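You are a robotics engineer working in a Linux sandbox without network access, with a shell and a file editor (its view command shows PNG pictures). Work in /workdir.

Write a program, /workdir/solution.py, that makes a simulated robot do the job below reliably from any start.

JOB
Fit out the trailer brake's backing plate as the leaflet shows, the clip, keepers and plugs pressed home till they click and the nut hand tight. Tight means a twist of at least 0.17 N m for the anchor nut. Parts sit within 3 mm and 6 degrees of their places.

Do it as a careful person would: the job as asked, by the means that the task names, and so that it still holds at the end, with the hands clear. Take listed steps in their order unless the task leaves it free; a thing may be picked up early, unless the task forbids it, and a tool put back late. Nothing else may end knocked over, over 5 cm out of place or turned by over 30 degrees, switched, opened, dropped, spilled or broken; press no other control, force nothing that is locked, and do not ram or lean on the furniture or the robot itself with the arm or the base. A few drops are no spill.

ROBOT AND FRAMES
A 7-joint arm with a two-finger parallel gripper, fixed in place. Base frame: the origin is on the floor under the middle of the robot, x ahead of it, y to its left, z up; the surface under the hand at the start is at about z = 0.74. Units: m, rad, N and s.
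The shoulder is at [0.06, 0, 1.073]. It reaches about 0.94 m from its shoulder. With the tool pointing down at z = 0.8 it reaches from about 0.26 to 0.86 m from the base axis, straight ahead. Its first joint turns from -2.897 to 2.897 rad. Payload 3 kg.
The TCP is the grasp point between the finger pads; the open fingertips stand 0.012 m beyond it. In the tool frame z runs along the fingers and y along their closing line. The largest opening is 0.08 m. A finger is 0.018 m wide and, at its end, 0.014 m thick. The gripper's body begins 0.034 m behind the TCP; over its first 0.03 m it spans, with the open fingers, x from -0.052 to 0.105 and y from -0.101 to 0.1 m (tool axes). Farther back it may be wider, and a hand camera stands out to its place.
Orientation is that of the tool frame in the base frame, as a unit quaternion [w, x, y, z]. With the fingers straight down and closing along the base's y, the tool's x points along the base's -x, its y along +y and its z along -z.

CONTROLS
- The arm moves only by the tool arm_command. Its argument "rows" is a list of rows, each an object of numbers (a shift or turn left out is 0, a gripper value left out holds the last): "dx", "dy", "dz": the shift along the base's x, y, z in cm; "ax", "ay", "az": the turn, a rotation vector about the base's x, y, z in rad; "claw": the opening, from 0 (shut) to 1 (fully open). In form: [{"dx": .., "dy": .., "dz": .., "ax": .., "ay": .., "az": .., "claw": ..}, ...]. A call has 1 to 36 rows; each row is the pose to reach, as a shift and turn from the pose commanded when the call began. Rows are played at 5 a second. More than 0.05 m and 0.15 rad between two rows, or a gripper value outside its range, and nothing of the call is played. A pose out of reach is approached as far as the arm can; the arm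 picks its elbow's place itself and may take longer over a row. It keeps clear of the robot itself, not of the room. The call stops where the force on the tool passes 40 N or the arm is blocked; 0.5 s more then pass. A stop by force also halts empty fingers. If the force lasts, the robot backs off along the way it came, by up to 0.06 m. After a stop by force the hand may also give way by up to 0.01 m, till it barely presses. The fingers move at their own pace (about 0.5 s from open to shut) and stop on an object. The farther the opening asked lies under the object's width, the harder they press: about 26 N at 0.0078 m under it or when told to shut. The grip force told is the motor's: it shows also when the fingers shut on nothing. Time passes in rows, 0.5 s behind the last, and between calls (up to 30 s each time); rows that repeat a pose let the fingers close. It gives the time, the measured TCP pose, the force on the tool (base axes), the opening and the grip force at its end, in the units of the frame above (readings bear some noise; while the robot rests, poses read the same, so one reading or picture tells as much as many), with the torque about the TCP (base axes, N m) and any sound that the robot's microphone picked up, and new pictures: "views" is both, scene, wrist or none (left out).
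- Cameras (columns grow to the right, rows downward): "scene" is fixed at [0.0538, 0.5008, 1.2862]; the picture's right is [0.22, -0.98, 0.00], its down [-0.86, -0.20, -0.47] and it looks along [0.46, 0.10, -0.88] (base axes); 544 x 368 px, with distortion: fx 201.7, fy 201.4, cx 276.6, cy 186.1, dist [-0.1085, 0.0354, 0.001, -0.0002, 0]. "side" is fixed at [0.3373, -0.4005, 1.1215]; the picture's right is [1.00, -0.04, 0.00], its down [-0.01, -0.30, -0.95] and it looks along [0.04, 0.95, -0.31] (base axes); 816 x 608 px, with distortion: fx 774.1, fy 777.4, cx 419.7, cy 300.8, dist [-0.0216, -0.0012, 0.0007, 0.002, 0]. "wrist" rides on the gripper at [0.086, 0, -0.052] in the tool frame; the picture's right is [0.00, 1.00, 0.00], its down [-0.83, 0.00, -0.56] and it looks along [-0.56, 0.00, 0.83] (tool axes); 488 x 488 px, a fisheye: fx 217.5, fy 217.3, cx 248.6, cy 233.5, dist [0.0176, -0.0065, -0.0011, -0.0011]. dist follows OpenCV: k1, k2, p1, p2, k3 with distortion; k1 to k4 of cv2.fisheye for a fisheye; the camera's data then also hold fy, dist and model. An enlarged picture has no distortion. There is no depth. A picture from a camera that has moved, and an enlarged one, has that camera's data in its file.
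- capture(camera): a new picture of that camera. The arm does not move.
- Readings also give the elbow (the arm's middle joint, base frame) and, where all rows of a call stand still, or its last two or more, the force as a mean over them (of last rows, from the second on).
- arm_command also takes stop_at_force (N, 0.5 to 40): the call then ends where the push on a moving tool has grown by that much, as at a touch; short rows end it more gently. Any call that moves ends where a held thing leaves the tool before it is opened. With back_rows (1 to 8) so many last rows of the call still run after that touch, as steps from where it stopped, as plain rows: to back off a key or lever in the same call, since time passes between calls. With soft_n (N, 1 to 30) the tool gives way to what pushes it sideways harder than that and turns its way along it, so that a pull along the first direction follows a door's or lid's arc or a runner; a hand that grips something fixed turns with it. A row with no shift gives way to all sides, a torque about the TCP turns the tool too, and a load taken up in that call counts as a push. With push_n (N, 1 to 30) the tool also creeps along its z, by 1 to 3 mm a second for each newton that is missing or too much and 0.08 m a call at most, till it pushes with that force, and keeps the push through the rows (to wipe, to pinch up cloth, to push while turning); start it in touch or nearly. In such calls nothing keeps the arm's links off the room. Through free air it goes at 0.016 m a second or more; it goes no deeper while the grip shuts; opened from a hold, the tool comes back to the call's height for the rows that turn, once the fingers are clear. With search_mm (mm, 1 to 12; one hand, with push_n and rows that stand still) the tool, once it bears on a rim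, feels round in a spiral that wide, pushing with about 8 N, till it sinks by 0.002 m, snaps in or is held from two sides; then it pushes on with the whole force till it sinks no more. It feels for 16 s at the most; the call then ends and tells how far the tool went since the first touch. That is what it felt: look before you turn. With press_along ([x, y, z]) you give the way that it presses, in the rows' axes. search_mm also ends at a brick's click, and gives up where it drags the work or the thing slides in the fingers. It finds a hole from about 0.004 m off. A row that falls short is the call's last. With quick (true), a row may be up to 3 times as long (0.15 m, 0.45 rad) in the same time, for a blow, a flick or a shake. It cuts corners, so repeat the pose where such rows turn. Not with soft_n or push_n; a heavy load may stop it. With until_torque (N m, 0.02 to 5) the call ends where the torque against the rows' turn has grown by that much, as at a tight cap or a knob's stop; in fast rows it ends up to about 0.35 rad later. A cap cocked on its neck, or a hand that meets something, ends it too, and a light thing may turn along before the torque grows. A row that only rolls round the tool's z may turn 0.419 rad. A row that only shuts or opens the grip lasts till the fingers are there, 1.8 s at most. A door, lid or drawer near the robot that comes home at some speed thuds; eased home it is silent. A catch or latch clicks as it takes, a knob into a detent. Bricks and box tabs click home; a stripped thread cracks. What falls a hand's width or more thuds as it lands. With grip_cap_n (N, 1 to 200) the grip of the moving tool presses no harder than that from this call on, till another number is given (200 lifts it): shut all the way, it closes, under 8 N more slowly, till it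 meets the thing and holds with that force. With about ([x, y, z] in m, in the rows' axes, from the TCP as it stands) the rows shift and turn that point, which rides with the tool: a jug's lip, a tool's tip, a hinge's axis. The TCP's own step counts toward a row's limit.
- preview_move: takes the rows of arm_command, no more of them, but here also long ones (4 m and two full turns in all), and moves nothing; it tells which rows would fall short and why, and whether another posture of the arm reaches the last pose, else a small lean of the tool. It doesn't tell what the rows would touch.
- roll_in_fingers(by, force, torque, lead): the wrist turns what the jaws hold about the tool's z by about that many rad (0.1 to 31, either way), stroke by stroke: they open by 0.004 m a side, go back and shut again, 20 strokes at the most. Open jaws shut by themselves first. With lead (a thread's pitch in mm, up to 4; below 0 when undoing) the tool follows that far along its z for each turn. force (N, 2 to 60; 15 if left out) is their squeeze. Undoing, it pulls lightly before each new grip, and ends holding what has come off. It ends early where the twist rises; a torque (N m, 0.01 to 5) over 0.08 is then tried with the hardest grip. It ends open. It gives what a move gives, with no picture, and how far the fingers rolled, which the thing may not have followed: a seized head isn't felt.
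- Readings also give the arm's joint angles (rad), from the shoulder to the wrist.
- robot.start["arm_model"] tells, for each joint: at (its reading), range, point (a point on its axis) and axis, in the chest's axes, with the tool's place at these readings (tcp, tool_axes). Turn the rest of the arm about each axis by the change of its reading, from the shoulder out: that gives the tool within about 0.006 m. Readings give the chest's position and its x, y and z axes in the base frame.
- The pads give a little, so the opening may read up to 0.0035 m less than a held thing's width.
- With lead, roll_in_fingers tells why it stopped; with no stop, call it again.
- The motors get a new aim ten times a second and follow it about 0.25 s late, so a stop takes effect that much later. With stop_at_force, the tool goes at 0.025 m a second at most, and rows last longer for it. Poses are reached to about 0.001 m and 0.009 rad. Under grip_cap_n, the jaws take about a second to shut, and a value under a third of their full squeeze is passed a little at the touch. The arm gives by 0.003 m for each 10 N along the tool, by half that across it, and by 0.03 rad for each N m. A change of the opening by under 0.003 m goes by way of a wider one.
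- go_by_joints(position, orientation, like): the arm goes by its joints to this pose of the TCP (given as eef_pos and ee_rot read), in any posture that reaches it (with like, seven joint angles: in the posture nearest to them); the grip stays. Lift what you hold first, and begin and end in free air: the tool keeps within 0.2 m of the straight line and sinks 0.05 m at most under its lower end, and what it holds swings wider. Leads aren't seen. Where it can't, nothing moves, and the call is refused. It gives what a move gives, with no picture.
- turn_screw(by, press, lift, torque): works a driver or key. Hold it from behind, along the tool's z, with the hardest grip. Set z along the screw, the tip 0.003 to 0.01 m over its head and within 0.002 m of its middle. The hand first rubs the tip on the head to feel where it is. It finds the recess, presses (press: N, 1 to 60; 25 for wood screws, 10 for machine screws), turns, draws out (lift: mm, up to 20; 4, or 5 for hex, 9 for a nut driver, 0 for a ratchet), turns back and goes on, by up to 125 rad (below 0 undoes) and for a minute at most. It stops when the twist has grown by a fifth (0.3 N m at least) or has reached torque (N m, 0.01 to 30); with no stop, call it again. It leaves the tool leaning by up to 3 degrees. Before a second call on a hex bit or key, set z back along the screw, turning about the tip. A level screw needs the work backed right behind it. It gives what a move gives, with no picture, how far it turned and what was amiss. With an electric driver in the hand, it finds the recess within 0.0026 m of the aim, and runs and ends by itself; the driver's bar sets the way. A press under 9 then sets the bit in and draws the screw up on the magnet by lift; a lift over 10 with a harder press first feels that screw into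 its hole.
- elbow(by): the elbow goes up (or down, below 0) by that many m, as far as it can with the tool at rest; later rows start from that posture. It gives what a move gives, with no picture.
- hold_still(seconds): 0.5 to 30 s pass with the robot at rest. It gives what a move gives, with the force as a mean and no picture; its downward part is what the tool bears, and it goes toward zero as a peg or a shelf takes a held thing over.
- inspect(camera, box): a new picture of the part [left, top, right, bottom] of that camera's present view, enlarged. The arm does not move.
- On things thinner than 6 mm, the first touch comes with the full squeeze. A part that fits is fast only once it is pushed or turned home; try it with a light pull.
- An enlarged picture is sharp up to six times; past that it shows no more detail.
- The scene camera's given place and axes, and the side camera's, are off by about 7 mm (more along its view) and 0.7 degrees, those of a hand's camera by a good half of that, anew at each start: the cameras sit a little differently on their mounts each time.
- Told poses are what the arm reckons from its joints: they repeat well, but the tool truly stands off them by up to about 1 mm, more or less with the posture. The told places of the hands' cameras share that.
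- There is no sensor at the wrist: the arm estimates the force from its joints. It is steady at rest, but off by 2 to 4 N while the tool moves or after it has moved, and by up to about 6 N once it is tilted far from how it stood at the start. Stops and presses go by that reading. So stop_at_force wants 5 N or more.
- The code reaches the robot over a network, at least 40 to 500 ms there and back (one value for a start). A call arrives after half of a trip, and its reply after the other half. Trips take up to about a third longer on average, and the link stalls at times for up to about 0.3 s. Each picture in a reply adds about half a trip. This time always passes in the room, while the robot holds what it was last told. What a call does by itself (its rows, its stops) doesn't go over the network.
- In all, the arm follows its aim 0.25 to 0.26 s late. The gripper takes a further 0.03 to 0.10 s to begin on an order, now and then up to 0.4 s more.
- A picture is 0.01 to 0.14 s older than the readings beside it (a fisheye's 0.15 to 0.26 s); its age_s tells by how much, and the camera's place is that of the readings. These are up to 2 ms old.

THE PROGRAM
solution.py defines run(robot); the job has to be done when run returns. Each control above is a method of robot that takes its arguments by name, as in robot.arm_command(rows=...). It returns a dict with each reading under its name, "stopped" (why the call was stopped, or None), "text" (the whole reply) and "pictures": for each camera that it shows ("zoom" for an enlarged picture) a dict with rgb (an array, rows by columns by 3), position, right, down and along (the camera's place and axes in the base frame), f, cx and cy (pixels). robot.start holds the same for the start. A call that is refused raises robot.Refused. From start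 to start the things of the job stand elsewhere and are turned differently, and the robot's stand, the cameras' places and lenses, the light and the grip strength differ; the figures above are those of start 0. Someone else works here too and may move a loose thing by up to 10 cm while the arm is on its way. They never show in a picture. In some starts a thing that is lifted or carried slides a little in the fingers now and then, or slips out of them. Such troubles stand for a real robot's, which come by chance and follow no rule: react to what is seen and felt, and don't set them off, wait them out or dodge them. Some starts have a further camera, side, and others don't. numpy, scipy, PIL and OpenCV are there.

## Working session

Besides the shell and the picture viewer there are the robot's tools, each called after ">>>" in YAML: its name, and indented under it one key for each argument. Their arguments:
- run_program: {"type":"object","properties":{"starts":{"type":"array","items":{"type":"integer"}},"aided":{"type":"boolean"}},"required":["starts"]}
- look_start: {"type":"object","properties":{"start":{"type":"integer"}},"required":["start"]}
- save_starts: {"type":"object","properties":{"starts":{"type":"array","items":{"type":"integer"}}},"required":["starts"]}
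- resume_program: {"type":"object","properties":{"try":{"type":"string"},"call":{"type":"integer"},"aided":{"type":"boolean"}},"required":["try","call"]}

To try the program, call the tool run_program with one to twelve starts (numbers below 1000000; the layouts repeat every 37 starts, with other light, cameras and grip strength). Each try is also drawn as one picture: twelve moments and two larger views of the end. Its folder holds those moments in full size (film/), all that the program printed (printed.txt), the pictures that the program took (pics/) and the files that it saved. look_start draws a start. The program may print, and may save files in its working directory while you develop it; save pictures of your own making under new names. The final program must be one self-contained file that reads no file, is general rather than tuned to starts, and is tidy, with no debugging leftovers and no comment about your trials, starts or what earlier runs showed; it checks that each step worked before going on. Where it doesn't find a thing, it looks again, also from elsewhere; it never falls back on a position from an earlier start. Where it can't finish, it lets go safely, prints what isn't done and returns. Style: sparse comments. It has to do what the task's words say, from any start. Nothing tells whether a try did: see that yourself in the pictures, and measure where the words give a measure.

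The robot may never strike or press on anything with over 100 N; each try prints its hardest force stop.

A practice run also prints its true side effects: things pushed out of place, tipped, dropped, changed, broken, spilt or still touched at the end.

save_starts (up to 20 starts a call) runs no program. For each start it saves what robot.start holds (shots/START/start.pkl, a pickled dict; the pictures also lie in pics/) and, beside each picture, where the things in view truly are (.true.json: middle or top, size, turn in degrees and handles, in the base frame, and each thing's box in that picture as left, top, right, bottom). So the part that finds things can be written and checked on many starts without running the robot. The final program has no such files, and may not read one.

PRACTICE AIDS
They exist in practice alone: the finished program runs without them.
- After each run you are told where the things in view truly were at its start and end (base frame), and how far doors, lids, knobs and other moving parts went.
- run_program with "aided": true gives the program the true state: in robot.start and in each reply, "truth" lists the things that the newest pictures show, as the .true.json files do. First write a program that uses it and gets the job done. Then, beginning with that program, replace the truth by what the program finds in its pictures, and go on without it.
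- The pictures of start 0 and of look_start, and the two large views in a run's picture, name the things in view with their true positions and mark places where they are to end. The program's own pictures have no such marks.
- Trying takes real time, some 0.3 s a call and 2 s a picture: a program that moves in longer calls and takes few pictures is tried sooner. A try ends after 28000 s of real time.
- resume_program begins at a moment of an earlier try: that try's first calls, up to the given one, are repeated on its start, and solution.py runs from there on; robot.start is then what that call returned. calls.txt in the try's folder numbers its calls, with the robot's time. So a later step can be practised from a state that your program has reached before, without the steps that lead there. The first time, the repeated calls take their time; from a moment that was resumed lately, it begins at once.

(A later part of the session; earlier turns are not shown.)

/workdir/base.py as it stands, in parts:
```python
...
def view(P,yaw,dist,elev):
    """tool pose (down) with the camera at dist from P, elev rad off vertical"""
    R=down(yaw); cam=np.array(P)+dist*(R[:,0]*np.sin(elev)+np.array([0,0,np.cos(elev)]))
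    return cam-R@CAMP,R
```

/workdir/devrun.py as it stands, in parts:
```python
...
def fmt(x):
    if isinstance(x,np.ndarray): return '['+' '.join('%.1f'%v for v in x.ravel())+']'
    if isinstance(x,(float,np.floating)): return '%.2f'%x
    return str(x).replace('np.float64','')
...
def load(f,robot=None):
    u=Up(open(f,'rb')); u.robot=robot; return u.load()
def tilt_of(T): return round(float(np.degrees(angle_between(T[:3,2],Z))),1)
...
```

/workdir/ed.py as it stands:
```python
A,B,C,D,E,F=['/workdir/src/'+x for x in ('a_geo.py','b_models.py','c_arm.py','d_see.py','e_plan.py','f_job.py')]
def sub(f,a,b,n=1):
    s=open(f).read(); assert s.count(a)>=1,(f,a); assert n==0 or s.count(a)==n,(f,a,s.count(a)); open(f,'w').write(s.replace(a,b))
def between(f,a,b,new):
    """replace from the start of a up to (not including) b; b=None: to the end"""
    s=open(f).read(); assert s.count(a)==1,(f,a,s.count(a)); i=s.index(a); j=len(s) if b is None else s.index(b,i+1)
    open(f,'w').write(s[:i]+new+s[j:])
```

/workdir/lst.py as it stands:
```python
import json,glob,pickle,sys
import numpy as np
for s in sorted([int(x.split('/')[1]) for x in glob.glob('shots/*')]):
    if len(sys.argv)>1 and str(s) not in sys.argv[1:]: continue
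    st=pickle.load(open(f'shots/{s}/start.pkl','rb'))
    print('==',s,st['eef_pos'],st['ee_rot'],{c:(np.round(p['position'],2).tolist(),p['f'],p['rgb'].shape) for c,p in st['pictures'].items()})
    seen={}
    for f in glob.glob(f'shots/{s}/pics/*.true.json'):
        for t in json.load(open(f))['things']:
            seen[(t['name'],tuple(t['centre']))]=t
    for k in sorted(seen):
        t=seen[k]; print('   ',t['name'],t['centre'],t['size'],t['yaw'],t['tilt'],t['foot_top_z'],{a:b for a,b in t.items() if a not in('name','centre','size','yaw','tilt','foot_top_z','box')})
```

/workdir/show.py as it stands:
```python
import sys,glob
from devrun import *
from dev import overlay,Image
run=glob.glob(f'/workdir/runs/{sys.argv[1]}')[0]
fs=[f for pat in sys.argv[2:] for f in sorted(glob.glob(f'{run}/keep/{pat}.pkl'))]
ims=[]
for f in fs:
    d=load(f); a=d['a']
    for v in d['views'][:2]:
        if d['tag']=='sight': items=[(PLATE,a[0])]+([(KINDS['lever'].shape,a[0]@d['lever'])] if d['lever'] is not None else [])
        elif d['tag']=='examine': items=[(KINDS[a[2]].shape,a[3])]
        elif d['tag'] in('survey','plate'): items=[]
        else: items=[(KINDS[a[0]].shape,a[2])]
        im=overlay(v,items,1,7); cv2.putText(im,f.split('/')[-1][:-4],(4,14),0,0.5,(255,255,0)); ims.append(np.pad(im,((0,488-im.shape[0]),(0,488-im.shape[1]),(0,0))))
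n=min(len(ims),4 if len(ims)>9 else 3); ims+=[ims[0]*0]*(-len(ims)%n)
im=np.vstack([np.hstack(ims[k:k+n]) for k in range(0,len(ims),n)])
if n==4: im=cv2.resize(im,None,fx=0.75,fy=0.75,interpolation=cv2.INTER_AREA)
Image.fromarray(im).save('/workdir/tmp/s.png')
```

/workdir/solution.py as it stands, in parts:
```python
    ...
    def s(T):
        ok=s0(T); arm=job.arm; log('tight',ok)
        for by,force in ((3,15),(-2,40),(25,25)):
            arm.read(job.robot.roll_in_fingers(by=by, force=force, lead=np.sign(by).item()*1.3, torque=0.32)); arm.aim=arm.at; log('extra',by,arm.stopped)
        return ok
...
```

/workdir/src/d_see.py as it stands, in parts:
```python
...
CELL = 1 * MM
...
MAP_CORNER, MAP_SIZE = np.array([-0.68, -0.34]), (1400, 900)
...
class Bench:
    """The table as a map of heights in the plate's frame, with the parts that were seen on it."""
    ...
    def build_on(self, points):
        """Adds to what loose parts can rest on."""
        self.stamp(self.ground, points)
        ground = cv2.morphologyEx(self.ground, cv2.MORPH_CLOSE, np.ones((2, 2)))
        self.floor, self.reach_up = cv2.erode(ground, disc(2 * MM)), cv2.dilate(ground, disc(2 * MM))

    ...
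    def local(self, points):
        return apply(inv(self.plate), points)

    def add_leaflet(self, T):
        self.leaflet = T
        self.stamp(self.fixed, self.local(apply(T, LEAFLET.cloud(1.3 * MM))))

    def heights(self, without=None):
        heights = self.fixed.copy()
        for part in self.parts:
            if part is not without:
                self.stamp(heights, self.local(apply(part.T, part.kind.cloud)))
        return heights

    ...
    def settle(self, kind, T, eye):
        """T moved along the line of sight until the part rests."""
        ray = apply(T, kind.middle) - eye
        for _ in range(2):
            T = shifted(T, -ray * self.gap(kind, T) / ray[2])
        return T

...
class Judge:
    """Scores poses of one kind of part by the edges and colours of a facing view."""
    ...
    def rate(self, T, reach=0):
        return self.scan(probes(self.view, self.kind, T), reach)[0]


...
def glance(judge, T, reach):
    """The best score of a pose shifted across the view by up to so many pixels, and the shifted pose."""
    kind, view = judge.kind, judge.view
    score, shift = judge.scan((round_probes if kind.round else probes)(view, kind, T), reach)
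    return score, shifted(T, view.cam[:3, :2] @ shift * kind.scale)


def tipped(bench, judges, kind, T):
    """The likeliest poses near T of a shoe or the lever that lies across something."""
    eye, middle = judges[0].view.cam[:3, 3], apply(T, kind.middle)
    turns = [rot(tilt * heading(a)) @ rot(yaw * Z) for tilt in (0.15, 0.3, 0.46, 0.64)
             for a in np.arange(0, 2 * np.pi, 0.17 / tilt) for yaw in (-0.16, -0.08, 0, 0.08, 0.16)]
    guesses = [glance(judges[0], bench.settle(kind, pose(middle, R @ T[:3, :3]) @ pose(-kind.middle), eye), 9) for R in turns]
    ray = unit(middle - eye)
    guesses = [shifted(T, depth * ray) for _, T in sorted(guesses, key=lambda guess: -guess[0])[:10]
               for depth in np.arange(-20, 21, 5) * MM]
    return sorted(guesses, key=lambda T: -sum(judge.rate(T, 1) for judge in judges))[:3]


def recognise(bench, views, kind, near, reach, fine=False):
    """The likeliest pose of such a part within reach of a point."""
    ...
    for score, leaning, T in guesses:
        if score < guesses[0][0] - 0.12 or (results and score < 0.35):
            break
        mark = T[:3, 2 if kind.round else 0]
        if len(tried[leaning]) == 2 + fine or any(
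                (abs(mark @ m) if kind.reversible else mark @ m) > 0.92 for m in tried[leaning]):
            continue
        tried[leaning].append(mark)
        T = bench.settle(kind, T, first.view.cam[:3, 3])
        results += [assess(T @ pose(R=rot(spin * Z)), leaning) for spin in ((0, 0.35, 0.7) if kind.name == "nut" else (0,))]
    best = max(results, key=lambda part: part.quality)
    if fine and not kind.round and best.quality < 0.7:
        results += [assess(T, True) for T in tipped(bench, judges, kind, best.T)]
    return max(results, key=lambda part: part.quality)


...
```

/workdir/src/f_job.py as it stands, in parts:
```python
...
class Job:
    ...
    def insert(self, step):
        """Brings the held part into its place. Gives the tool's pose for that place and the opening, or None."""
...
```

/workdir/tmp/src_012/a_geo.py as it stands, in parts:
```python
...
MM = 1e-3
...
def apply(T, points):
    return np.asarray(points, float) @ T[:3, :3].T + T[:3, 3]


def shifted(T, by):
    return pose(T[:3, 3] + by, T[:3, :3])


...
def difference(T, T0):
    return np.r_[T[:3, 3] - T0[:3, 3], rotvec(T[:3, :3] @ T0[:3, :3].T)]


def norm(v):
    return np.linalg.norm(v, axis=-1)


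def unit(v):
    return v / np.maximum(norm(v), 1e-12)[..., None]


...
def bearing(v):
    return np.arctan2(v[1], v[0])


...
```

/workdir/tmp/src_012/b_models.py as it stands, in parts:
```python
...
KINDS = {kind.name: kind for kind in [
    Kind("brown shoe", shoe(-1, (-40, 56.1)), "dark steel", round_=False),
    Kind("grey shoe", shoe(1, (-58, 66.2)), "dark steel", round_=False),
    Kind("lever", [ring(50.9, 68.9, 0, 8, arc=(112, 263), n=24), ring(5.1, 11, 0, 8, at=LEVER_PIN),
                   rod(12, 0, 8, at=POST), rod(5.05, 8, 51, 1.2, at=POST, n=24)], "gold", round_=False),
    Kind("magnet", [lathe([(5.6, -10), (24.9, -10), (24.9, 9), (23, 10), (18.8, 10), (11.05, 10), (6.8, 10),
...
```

View /workdir/tmp/s.png

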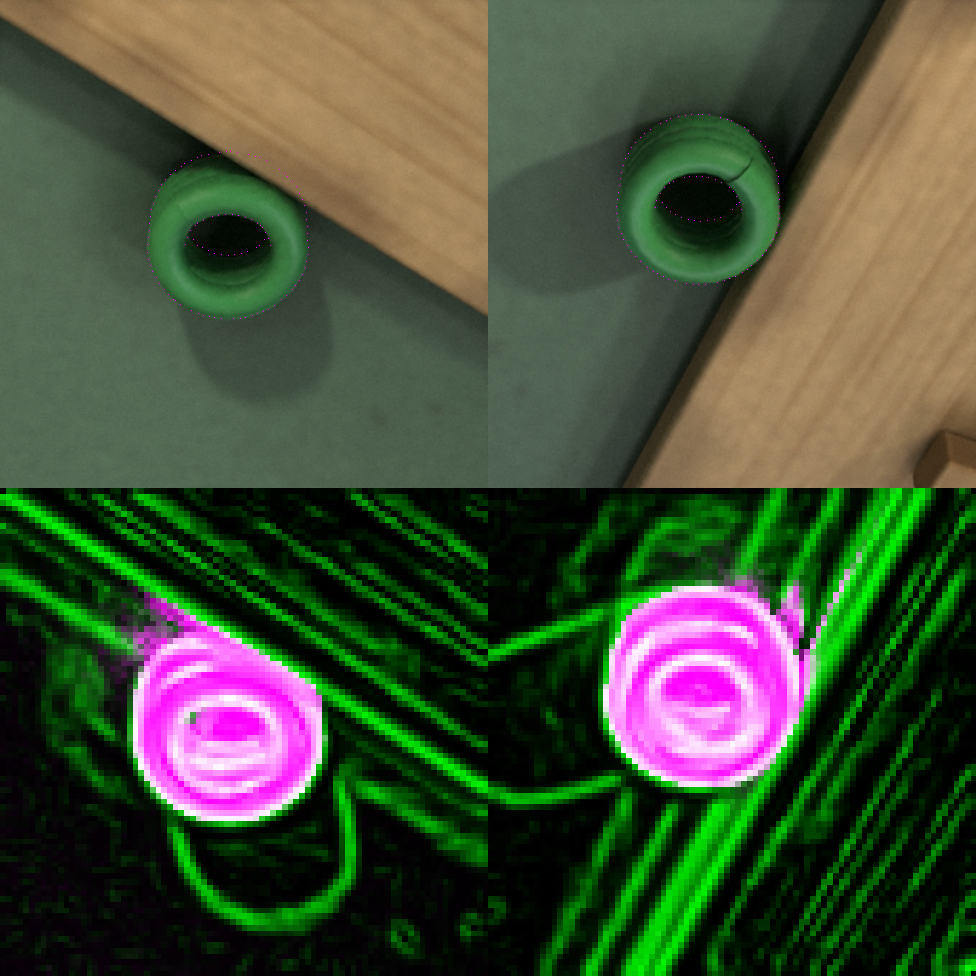

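```bash
cd /workdir; cp -r src tmp/src_013; cat > /tmp/e1.py <<'E'
from ed import *
sub(D,'''def tipped(bench''','''def ranged(bench, judge, T, eye):
    """A round part's pose, moved along the first line of sight to where a second picture shows it."""
    kind, ray = judge.kind, unit(T[:3, 3] - eye)
    options = []
    for depth in np.arange(-12, 21, 2) * MM:
        there = shifted(T, depth * ray)
        gap = bench.gap(kind, there)
        rests = abs(gap) < 1.5 * MM
        options.append((glance(judge, there, 1)[0] - 0.1 * (not rests) - 0.03 * (depth != 0), shifted(there, -gap * rests * Z)))
    return max(options, key=lambda option: option[0])[1]


def tipped(bench''')
sub(D,'''        T = bench.settle(kind, T, first.view.cam[:3, 3])
        results''','''        T = bench.settle(kind, T, first.view.cam[:3, 3])
        if kind.round and fine:
            T = ranged(bench, judges[-1], T, first.view.cam[:3, 3])
        results''')
E
PYTHONPATH=. python3 /tmp/e1.py; OMP_NUM_THREADS=1 python3 t16.py 013_start1 0096 | tail -1
cat > t17.py <<'E'
import sys,glob
from devrun import *
for f in sorted(glob.glob(f'/workdir/runs/{sys.argv[1]}/keep/*_examine.pkl')):
    d=load(f); a=d['a']; kind=KINDS[a[2]]
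    if not kind.round: continue
    b=Bench(d['plate']); b.parts=d['parts']
    for p in b.parts:
        if p.fitted: b.build_on(b.local(apply(p.T,p.kind.cloud)))
    near=apply(a[1],KINDS[a[0]].middle)
    p=recognise(b,d['views'],kind,near,0.008,fine=True)
    old=np.mean([Judge(b,v,kind,near,0.008).rate(a[3]) for v in d['views']])
    dd=norm(p.T[:3,3]-a[3][:3,3])/MM
    if dd>0.7 or abs(tilt_of(p.T)-tilt_of(a[3]))>5: print(f[14:-12],kind.name,fmt(b.local(p.centre)/MM),'d %.1f'%dd,'tilt',tilt_of(a[3]),tilt_of(p.T),'q %.2f %.2f'%(old,p.quality))
E
export OMP_NUM_THREADS=1; (python3 t17.py '012*' > /tmp/a.txt &  python3 t17.py '013*' > /tmp/b.txt; wait); cat /tmp/a.txt /tmp/b.txt; awk '/== 5 /,0' runs/013_start13/log.txt | cut -c1-200 | head -14
```

```text
[-170.16934822  160.82061597  -14.03400085] 0.0 0.6929719150066376
012_start0/keep/0484 seat [-264.9 315.7 -9.0] d 1.5 tilt 72.3 72.3 q 0.40 0.40
013_start1/keep/0096 green spring [-170.2 160.8 -14.0] d 2.7 tilt 36.6 0.0 q 0.56 0.69
013_start4/keep/0217 plug [56.4 38.1 0.3] d 19.3 tilt 35.5 35.4 q 0.20 0.29
013_start4/keep/1144 washer [4.7 132.6 6.0] d 0.9 tilt 46.3 45.7 q 0.10 0.07
013_start8/keep/0617 red spring [-31.3 -50.6 8.3] d 9.7 tilt 90.0 90.0 q 0.07 0.12
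013_start8/keep/0844 washer [-17.4 131.4 3.8] d 11.0 tilt 44.0 39.8 q 0.14 0.14
  94   171 ===== 5 grey shoe cpu 30.95
  98   178 examine grey shoe [('grey shoe', (0.86))] moved [0.7 0.2 -0.5] tilt 5.80 gap 2.57
 101   188 pregrasp 0.70 shift [-0.4 0.5 -1.4] astray 1.23 tool tilt 18.20 hold [0.0 -121.7 35.2] open 23.13
 104   194 gripped [0.5 -0.4 0.0 3.5 0.4 -3.7] 7.60 7.00 [1.9 -0.5 -1.6]
 106   197 in hand 0.28 [4.7 1.5 -3.1 -29.6 90.9 20.5] 7.60
 106   197 set down [-274.1 -82.2 22.4] tool 4.00 part 2.10
 107   202 travel failed stopped in row 13: the held thing left the tool; the commanded pose is now the measured one
 108   203 lost grey shoe [-53.4 -20.3 109.6]
 136   246 on plate [7.9 207.1 -0.8] 0.30 0.40
 140   284 examine grey shoe [('grey shoe', (0.22))] moved [-8.2 30.3 12.3] tilt 36.80 gap -15.12
 140   284 on plate [76.2 127.0 45.7] 0.40 0.34
 144   293 examine grey shoe [('grey shoe', (0.15))] moved [-24.2 10.2 38.8] tilt 34.80 gap -13.98
 144   293 on plate [49.4 115.0 48.5] 0.70 0.32
 148   304 examine grey shoe [('grey shoe', (0.21))] moved [18.6 -11.1 21.5] tilt 33.00 gap 19.80
```

```bash
cd /workdir; ls shots/13/pics; cat t9.py
```

```text
000_scene.json
000_scene.png
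000_scene.true.json
000_side.json
000_side.png
000_side.true.json
000_wrist.json
000_wrist.png
000_wrist.true.json
from dev import *
from sol import *
import time,os
V=os.environ.get('V')
class R:
    def __init__(s,n): s.start=pickle.load(open(f'shots/{n}/start.pkl','rb'))
def at(x,y,z,Rm=None): return pose(np.array([x,y,z])*MM,Rm)
GO=[('lever',at(0,0,0)),('green spring',at(*POST,14.1)),('magnet',at(*POST,30.2)),('clip',at(*POST,47)),('brown shoe',at(0,0,0)),('grey shoe',at(0,0,0))]+[('plug',at(*p,10.25)) for p in SOCKETS]+[('adjuster',at(*CRADLE,18,rot(np.pi/2*Y)))]+[(n,at(*p,z)) for n,z in(('seat',24.3),('red spring',37.8),('keeper',54.5)) for p in HOLD_PINS]+[('washer',at(*STUD,23.8)),('nut',at(*STUD,31.4))]
for s in map(int,sys.argv[1:]):
    d=data(s); bench=Bench(d['P']); views=d['survey']+d['fish']
    f=f'tmp/stock{s}.pkl'
    if not os.path.exists(f):
        bench.add_leaflet(find_leaflet(bench,views)); take_stock(bench,views); pickle.dump((bench.leaflet,[(p.kind.name,p.T) for p in bench.parts]),open(f,'wb'))
    L,ps=pickle.load(open(f,'rb')); bench.add_leaflet(L); bench.parts=[Part(KINDS[n],T) for n,T in ps]
    arm=Arm(R(s)); pl=Planner(arm,bench); line=f'== {s} '
    for n,g in GO:
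        goal=d['P']@g; p=[p for p in bench.parts if p.kind.name==n and not p.fitted][0]; 
        for k in range(5):
            t=time.time(); plan=pl.direct(p,goal); tilt=round(np.degrees(angle_between(p.T[:3,2],Z)))
            deg=lambda T: f"{np.degrees(angle_between(T[:3,2],-Z)):.0f}"
            if plan:
                G=plan.after; c,Tp,o2=pl.placing(pl.around_goal(p,goal),p.kind,goal,G,plan.width)
                if Tp is None: line+=f' !!{n} {np.round(inv(G)[:3,3]*1e3,1)} {np.round(G[:3,2],2)}'; break
                if c>0.45 or deg(Tp)!='0' or V: line+=f"{n}[{tilt}] t{deg(p.T@G)}/{deg(Tp)} "+(f"z{inv(G)[2,3]*1e3:.0f}" if p.kind.round else f"a{np.degrees(bearing(G[:3,3]))%360:.0f}")+f" c{c:.1f}; "
                break
            plan=pl.indirect(p)
            if not plan: line+=f'\n  {n} [{tilt}] NO PLAN {np.round(bench.local(p.centre),3)}\n'; break
            G=plan.after; ob=Obstacles(bench,p); c,Tp,o2=pl.laying(ob,pl.free_spots(ob,p.kind,p.centre),p.kind,G,plan.width)
            Q=Tp@inv(G); a=angle_between(Q[:3,2],Z)
            line+=f"<{n}[{tilt}] RE {deg(p.T@plan.before)}/{deg(Tp)} ->{np.degrees(a):.0f} {np.round(bench.local(apply(Q,p.kind.middle)),2)[:2]} c{c:.1f} {time.time()-t:.0f}s> "
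            Q=at_rest(p.kind,Q); p.T=shifted(Q,-bench.gap(p.kind,Q)*Z)
        p.T,p.fitted=goal,True
    print(line)
```

```bash
cd /workdir; cat > /tmp/e1.py <<'E'
from ed import *
sub(D,'''        options.append((glance(judge, there, 1)[0] - 0.1 * (not rests) - 0.03 * (depth != 0), shifted(there, -gap * rests * Z)))
''','''        if depth == 0 or gap > -1.5 * MM:
            score = glance(judge, there, 1)[0] - 0.1 * (not rests) - 0.03 * (depth != 0)
            options.append((score, shifted(there, -gap * rests * Z)))
''')
E
PYTHONPATH=. python3 /tmp/e1.py; python3 lst.py 13 | cut -c1-150; python3 - <<'E'
import sys; sys.path.insert(0,'/workdir')
from devrun import *
d=load('/workdir/runs/013_start13/state/05.pkl'); b=Bench(d['plate']); b.parts=d['parts']; b.add_leaflet(d['leaflet'])
h=b.heights(); im=cv2.applyColorMap((np.clip((h+0.025)/0.07,0,1)*255).astype(np.uint8),cv2.COLORMAP_VIRIDIS)
sh=b.local(d['arm']['shoulder']); print(sh)
u,v=(sh[:2]-MAP_CORNER)/CELL
for r in (750,800,850): cv2.circle(im,(int(v),int(u)),r,(0,0,255),1)
cv2.imwrite('/workdir/tmp/s.png',np.rot90(im))
E
```

```text
== 13 [0.4374, 0.2853, 0.9967] [0.0, 0.001, 1.0, 0.0] {'scene': ([0.4, 0.65, 1.45], 310.5, (368, 544, 3)), 'wrist': ([0.35, 0.28, 1.05], 217.5, (488, 
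    brown lined brake shoe [0.419, 0.577, 0.769] [0.108, 0.223, 0.04] -45.0 0 [0.749, 0.789] {}
    curved magnet lever [0.506, 0.509, 0.782] [0.081, 0.141, 0.051] -45.0 0 [0.757, 0.808] {}
    gold spring keeper [0.676, 0.165, 0.754] [0.022, 0.022, 0.011] 84.0 0 [0.749, 0.76] {}
    gold spring keeper [0.829, 0.075, 0.754] [0.022, 0.022, 0.011] 18.0 0 [0.749, 0.76] {}
    grey lined brake shoe [0.946, 0.196, 0.766] [0.108, 0.223, 0.04] 150.0 5 [0.737, 0.796] {}
    red hold down spring [0.647, 0.083, 0.76] [0.017, 0.017, 0.022] -143.0 0 [0.749, 0.771] {}
    red hold down spring [0.804, 0.39, 0.751] [0.017, 0.017, 0.022] -172.0 0 [0.74, 0.762] {}
    round brake magnet [0.402, 0.407, 0.759] [0.05, 0.05, 0.02] -64.0 0 [0.749, 0.769] {}
    rubber blanking plug [0.688, 0.115, 0.758] [0.022, 0.022, 0.019] -22.0 0 [0.749, 0.768] {}
    rubber blanking plug [0.73, 0.226, 0.758] [0.022, 0.022, 0.019] 123.0 0 [0.749, 0.768] {}
    short green spring [0.423, 0.273, 0.755] [0.022, 0.022, 0.012] 40.0 0 [0.749, 0.761] {}
    spring seat [0.801, 0.302, 0.76] [0.022, 0.022, 0.006] -45.0 0 [0.757, 0.763] {}
    spring seat [0.834, 0.269, 0.76] [0.022, 0.022, 0.006] -45.0 0 [0.757, 0.763] {}
    star wheel adjuster [0.764, 0.042, 0.763] [0.08, 0.028, 0.028] -101.0 0 [0.749, 0.777] {}
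    white magnet clip [0.391, 0.665, 0.756] [0.018, 0.018, 0.014] 151.0 0 [0.749, 0.763] {}
    wide anchor washer [0.636, 0.134, 0.759] [0.044, 0.044, 0.004] -45.0 0 [0.757, 0.761] {}
[-0.14372183 -0.6274907   0.31273679]
```

View /workdir/tmp/s.png

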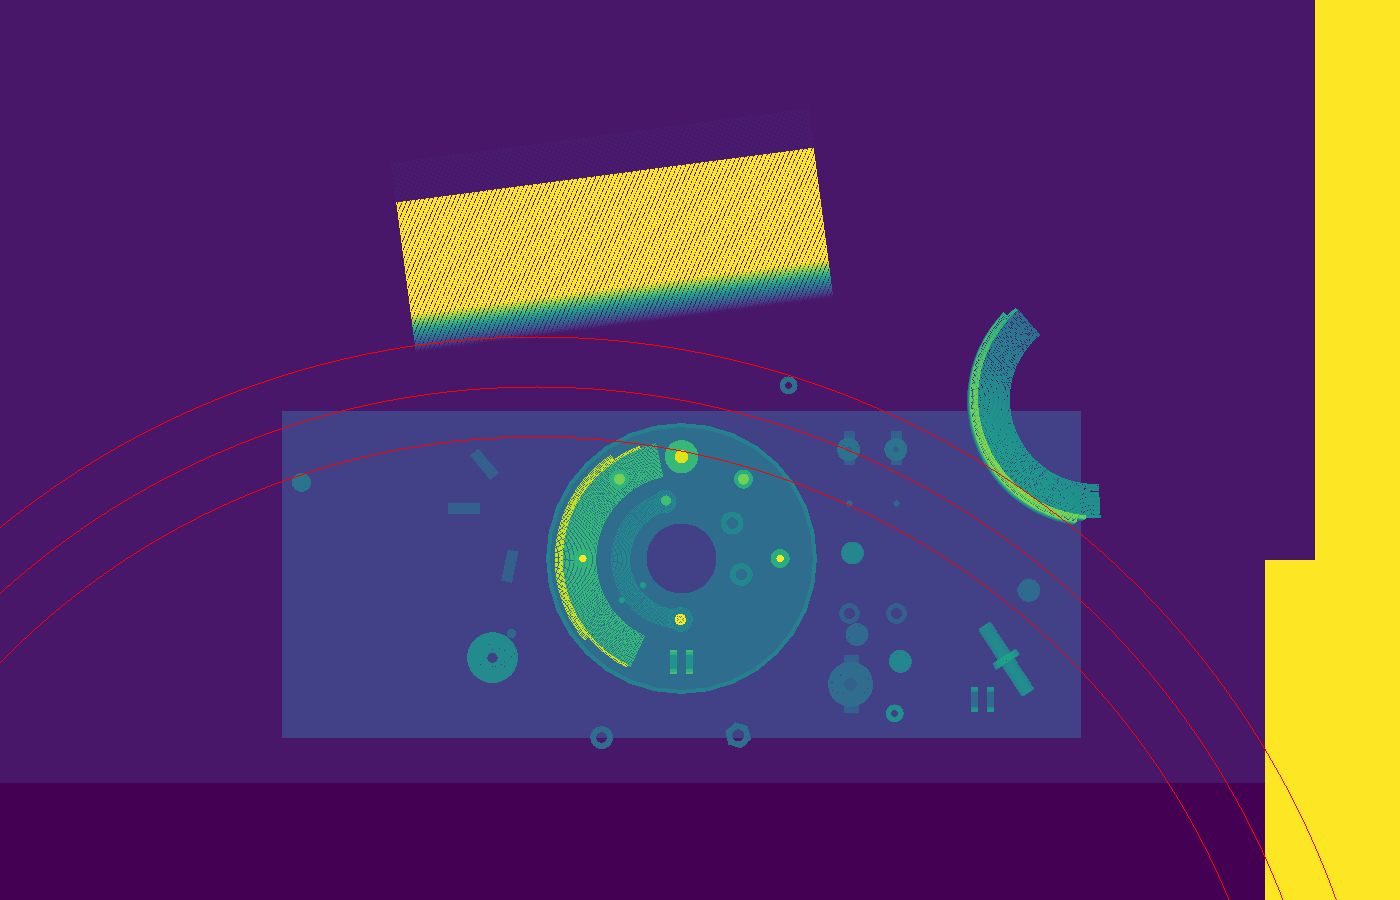

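```bash
cd /workdir; cat > t18.py <<'E'
import sys,glob
from devrun import *
for run in sorted(glob.glob('/workdir/runs/01*')):
  last=None
  for f in sorted(glob.glob(f'{run}/keep/*_inhand.pkl')):
    try: d=load(f)
    except Exception as e: continue
    a=d['a']; kind=KINDS[a[0]]
    if kind.round: continue
    v=d['views'][0]; G=inv(a[1])@v.tool; ang=np.degrees(bearing(G[:3,3]))%360
    ang={'brown shoe':180-ang,'grey shoe':(ang+180)%360-180,'lever':ang}[a[0]]
    print(f[14:-11],a[0],'ang %.0f'%ang,'tilt',tilt_of(v.tool@FLIPPED),fmt(difference(inv(v.tool)@a[2],inv(v.tool)@a[1])[3:]*57.3))
E
OMP_NUM_THREADS=1 python3 t18.py; grep -n "^10[3-8] " runs/013_start13/calls.log | cut -c1-330
```

```text
010_start1/keep/0047 lever ang 195 tilt 0.5 [0.3 0.2 0.2]
010_start1/keep/0049 lever ang 195 tilt 0.4 [0.0 0.2 0.2]
011_start0/keep/0046 lever ang 195 tilt 0.6 [-0.2 -0.3 0.0]
011_start0/keep/0048 lever ang 195 tilt 0.4 [0.1 -0.2 -0.2]
011_start0/keep/0165 brown shoe ang 12 tilt 0.6 [-0.4 0.2 0.3]
011_start0/keep/0167 brown shoe ang 12 tilt 0.5 [-0.2 0.0 0.1]
011_start0/keep/0187 grey shoe ang 12 tilt 1.3 [0.2 0.2 0.5]
011_start0/keep/0189 grey shoe ang 12 tilt 0.4 [0.1 -0.1 0.0]
011_start1/keep/0047 lever ang 195 tilt 0.2 [-0.1 0.4 0.8]
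011_start1/keep/0049 lever ang 195 tilt 0.6 [0.0 0.1 0.1]
011_start1/keep/0135 brown shoe ang 12 tilt 5.5 [-0.2 -1.0 0.6]
011_start1/keep/0137 brown shoe ang 12 tilt 0.8 [-0.4 -0.1 -0.1]
011_start1/keep/0157 grey shoe ang 13 tilt 11.5 [0.1 0.5 0.6]
011_start1/keep/0159 grey shoe ang 13 tilt 11.6 [1.0 0.3 0.5]
012_start0/keep/0045 lever ang 195 tilt 0.8 [-0.1 -0.3 -0.4]
012_start0/keep/0060 lever ang 195 tilt 0.6 [-0.1 -0.1 0.4]
012_start0/keep/0062 lever ang 196 tilt 0.3 [-0.2 -0.1 -0.2]
012_start0/keep/0255 brown shoe ang 12 tilt 1.1 [-0.4 0.6 0.2]
012_start0/keep/0257 brown shoe ang 12 tilt 1.0 [-0.2 -0.0 0.0]
012_start0/keep/0277 grey shoe ang 12 tilt 0.7 [0.2 -0.3 0.3]
012_start0/keep/0311 grey shoe ang 12 tilt 0.1 [0.2 0.1 0.4]
012_start0/keep/0313 grey shoe ang 12 tilt 0.2 [0.1 -0.0 0.0]
012_start13/keep/0045 lever ang 195 tilt 0.7 [-0.2 -0.2 0.1]
012_start13/keep/0047 lever ang 195 tilt 0.3 [0.0 -0.2 -0.1]
012_start13/keep/0129 brown shoe ang 12 tilt 0.9 [-0.6 -0.5 -0.2]
012_start13/keep/0131 brown shoe ang 12 tilt 1.1 [-0.3 -0.1 -0.0]
012_start19/keep/0046 lever ang 195 tilt 0.5 [0.6 -0.3 0.3]
012_start19/keep/0048 lever ang 196 tilt 0.7 [0.1 -0.1 -0.1]
012_start19/keep/0154 brown shoe ang 12 tilt 0.9 [-0.4 -0.2 0.1]
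012_start19/keep/0157 brown shoe ang 12 tilt 0.8 [0.2 -0.3 0.1]
012_start19/keep/0176 grey shoe ang 12 tilt 0.7 [0.5 0.2 0.1]
012_start19/keep/0178 grey shoe ang 12 tilt 0.4 [0.1 -0.0 -0.1]
012_start3/keep/0045 lever ang 197 tilt 0.4 [0.3 0.1 -0.2]
012_start3/keep/0047 lever ang 197 tilt 0.4 [-0.0 0.4 -0.0]
012_start3/keep/0145 brown shoe ang 12 tilt 5.4 [0.3 0.6 0.2]
012_start3/keep/0147 brown shoe ang 12 tilt 0.8 [-0.1 -0.0 0.3]
012_start3/keep/0166 grey shoe ang 12 tilt 0.9 [0.6 -0.3 0.1]
012_start3/keep/0168 grey shoe ang 12 tilt 0.7 [0.2 -0.1 0.3]
013_start1/keep/0047 lever ang 195 tilt 0.3 [-0.1 -0.0 0.4]
013_start1/keep/0082 lever ang 191 tilt 21.1 [0.2 -0.3 -0.3]
013_start1/keep/0084 lever ang 191 tilt 11.6 [0.2 0.0 -0.3]
013_start13/keep/0047 lever ang 197 tilt 0.5 [-0.0 -0.0 0.2]
013_start13/keep/0062 lever ang 195 tilt 0.5 [-0.1 -0.5 0.5]
013_start13/keep/0064 lever ang 196 tilt 0.4 [0.2 -0.2 0.1]
013_start13/keep/0084 brown shoe ang 12 tilt 1.3 [-0.6 -0.4 -0.3]
013_start13/keep/0086 brown shoe ang 12 tilt 0.7 [-0.3 -0.2 -0.1]
013_start13/keep/0106 grey shoe ang 24 tilt 18.0 [-1.7 5.2 1.2]
013_start4/keep/0045 lever ang 195 tilt 0.4 [-0.1 0.4 0.4]
013_start4/keep/0047 lever ang 196 tilt 0.4 [0.1 -0.0 -0.2]
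013_start4/keep/0130 brown shoe ang 12 tilt 1.1 [-0.3 0.3 -0.3]
013_start4/keep/0132 brown shoe ang 12 tilt 0.4 [-0.2 -0.0 -0.0]
013_start4/keep/0150 grey shoe ang 12 tilt 0.7 [0.3 -0.0 0.0]
013_start4/keep/0152 grey shoe ang 12 tilt 0.5 [-0.1 0.0 -0.0]
013_start8/keep/0045 lever ang 195 tilt 0.4 [-0.2 0.0 0.5]
013_start8/keep/0089 lever ang 163 tilt 4.9 [0.1 -1.2 -0.1]
013_start8/keep/0091 lever ang 164 tilt 1.3 [-0.3 -0.0 0.4]
013_start8/keep/0220 brown shoe ang 12 tilt 0.4 [0.1 -0.3 -0.1]
013_start8/keep/0261 brown shoe ang 0 tilt 6.0 [0.3 0.0 0.3]
013_start8/keep/0276 brown shoe ang 12 tilt 1.5 [0.5 0.6 -0.3]
013_start8/keep/0278 brown shoe ang 12 tilt 1.0 [-0.4 0.3 -0.5]
013_start8/keep/0303 grey shoe ang -9 tilt 1.3 [0.2 -0.4 -0.4]
013_start8/keep/0337 grey shoe ang 21 tilt 10.6 [-0.3 -1.7 0.2]
013_start8/keep/0339 grey shoe ang 21 tilt 2.1 [0.4 -0.1 0.0]
103:103 191.80 arm_command {'rows': 12, 'stop_at_force': 7} [892.1 175.5 787.6] [3.2 0.9 -1.7] 0.023 0.1 [0.22, 1.35, -0.0, 0.69, -0.14, 0.8, -1.16] ['cmd', '[8.8 -1.1 -27.1]', 'err', '[0.5 -0.4 0.0]']
104:104 193.70 arm_command {'rows': 2} [891.5 175.3 786.6] [1.9 -0.5 -1.6] 0.0076 35.8 [0.22, 1.36, -0.0, 0.68, -0.14, 0.82, -1.16] ['cmd', '[0.0 0.0 0.0]', 'err', '[-0.6 -0.2 -1.0]']
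105:105 197.10 arm_command {'rows': 10} [891.3 175.6 849.5] [0.9 -1.1 -5.9] 0.0076 36.4 [0.22, 1.19, 0.0, 0.83, -0.15, 0.83, -1.16] ['cmd', '[0.0 0.0 62.0]', 'err', '[-0.2 0.3 0.9]']
106:106 197.10 inspect {'camera': 'wrist'}
107:107 201.50 arm_command {'rows': 22} [550.9 368.4 870.2] [1.6 -1.7 -1.3] 0.0 27.5 [0.41, 0.45, 0.24, 2.04, -0.27, 0.59, -1.35] ['cmd', '[-538.5 303.0 -42.1]', 'err', '[198.1 -110.2 62.8]', 'stopped in row 13: the held thing left the tool; the commanded pose is now the measured one']
108:108 203.10 hold_still {'seconds': 1.0} [552.8 366.2 870.0] [1.4 -0.4 -1.9] 0.0 27.6 [0.41, 0.46, 0.24, 2.04, -0.26, 0.58, -1.35] ['mean force: [2.04, -0.15, -1.72]']
```

```bash
cd /workdir; OMP_NUM_THREADS=1 python3 show.py 013_start13 0098_examine 0101_pregrasp 0106_inhand
```

```text
(no output)
```

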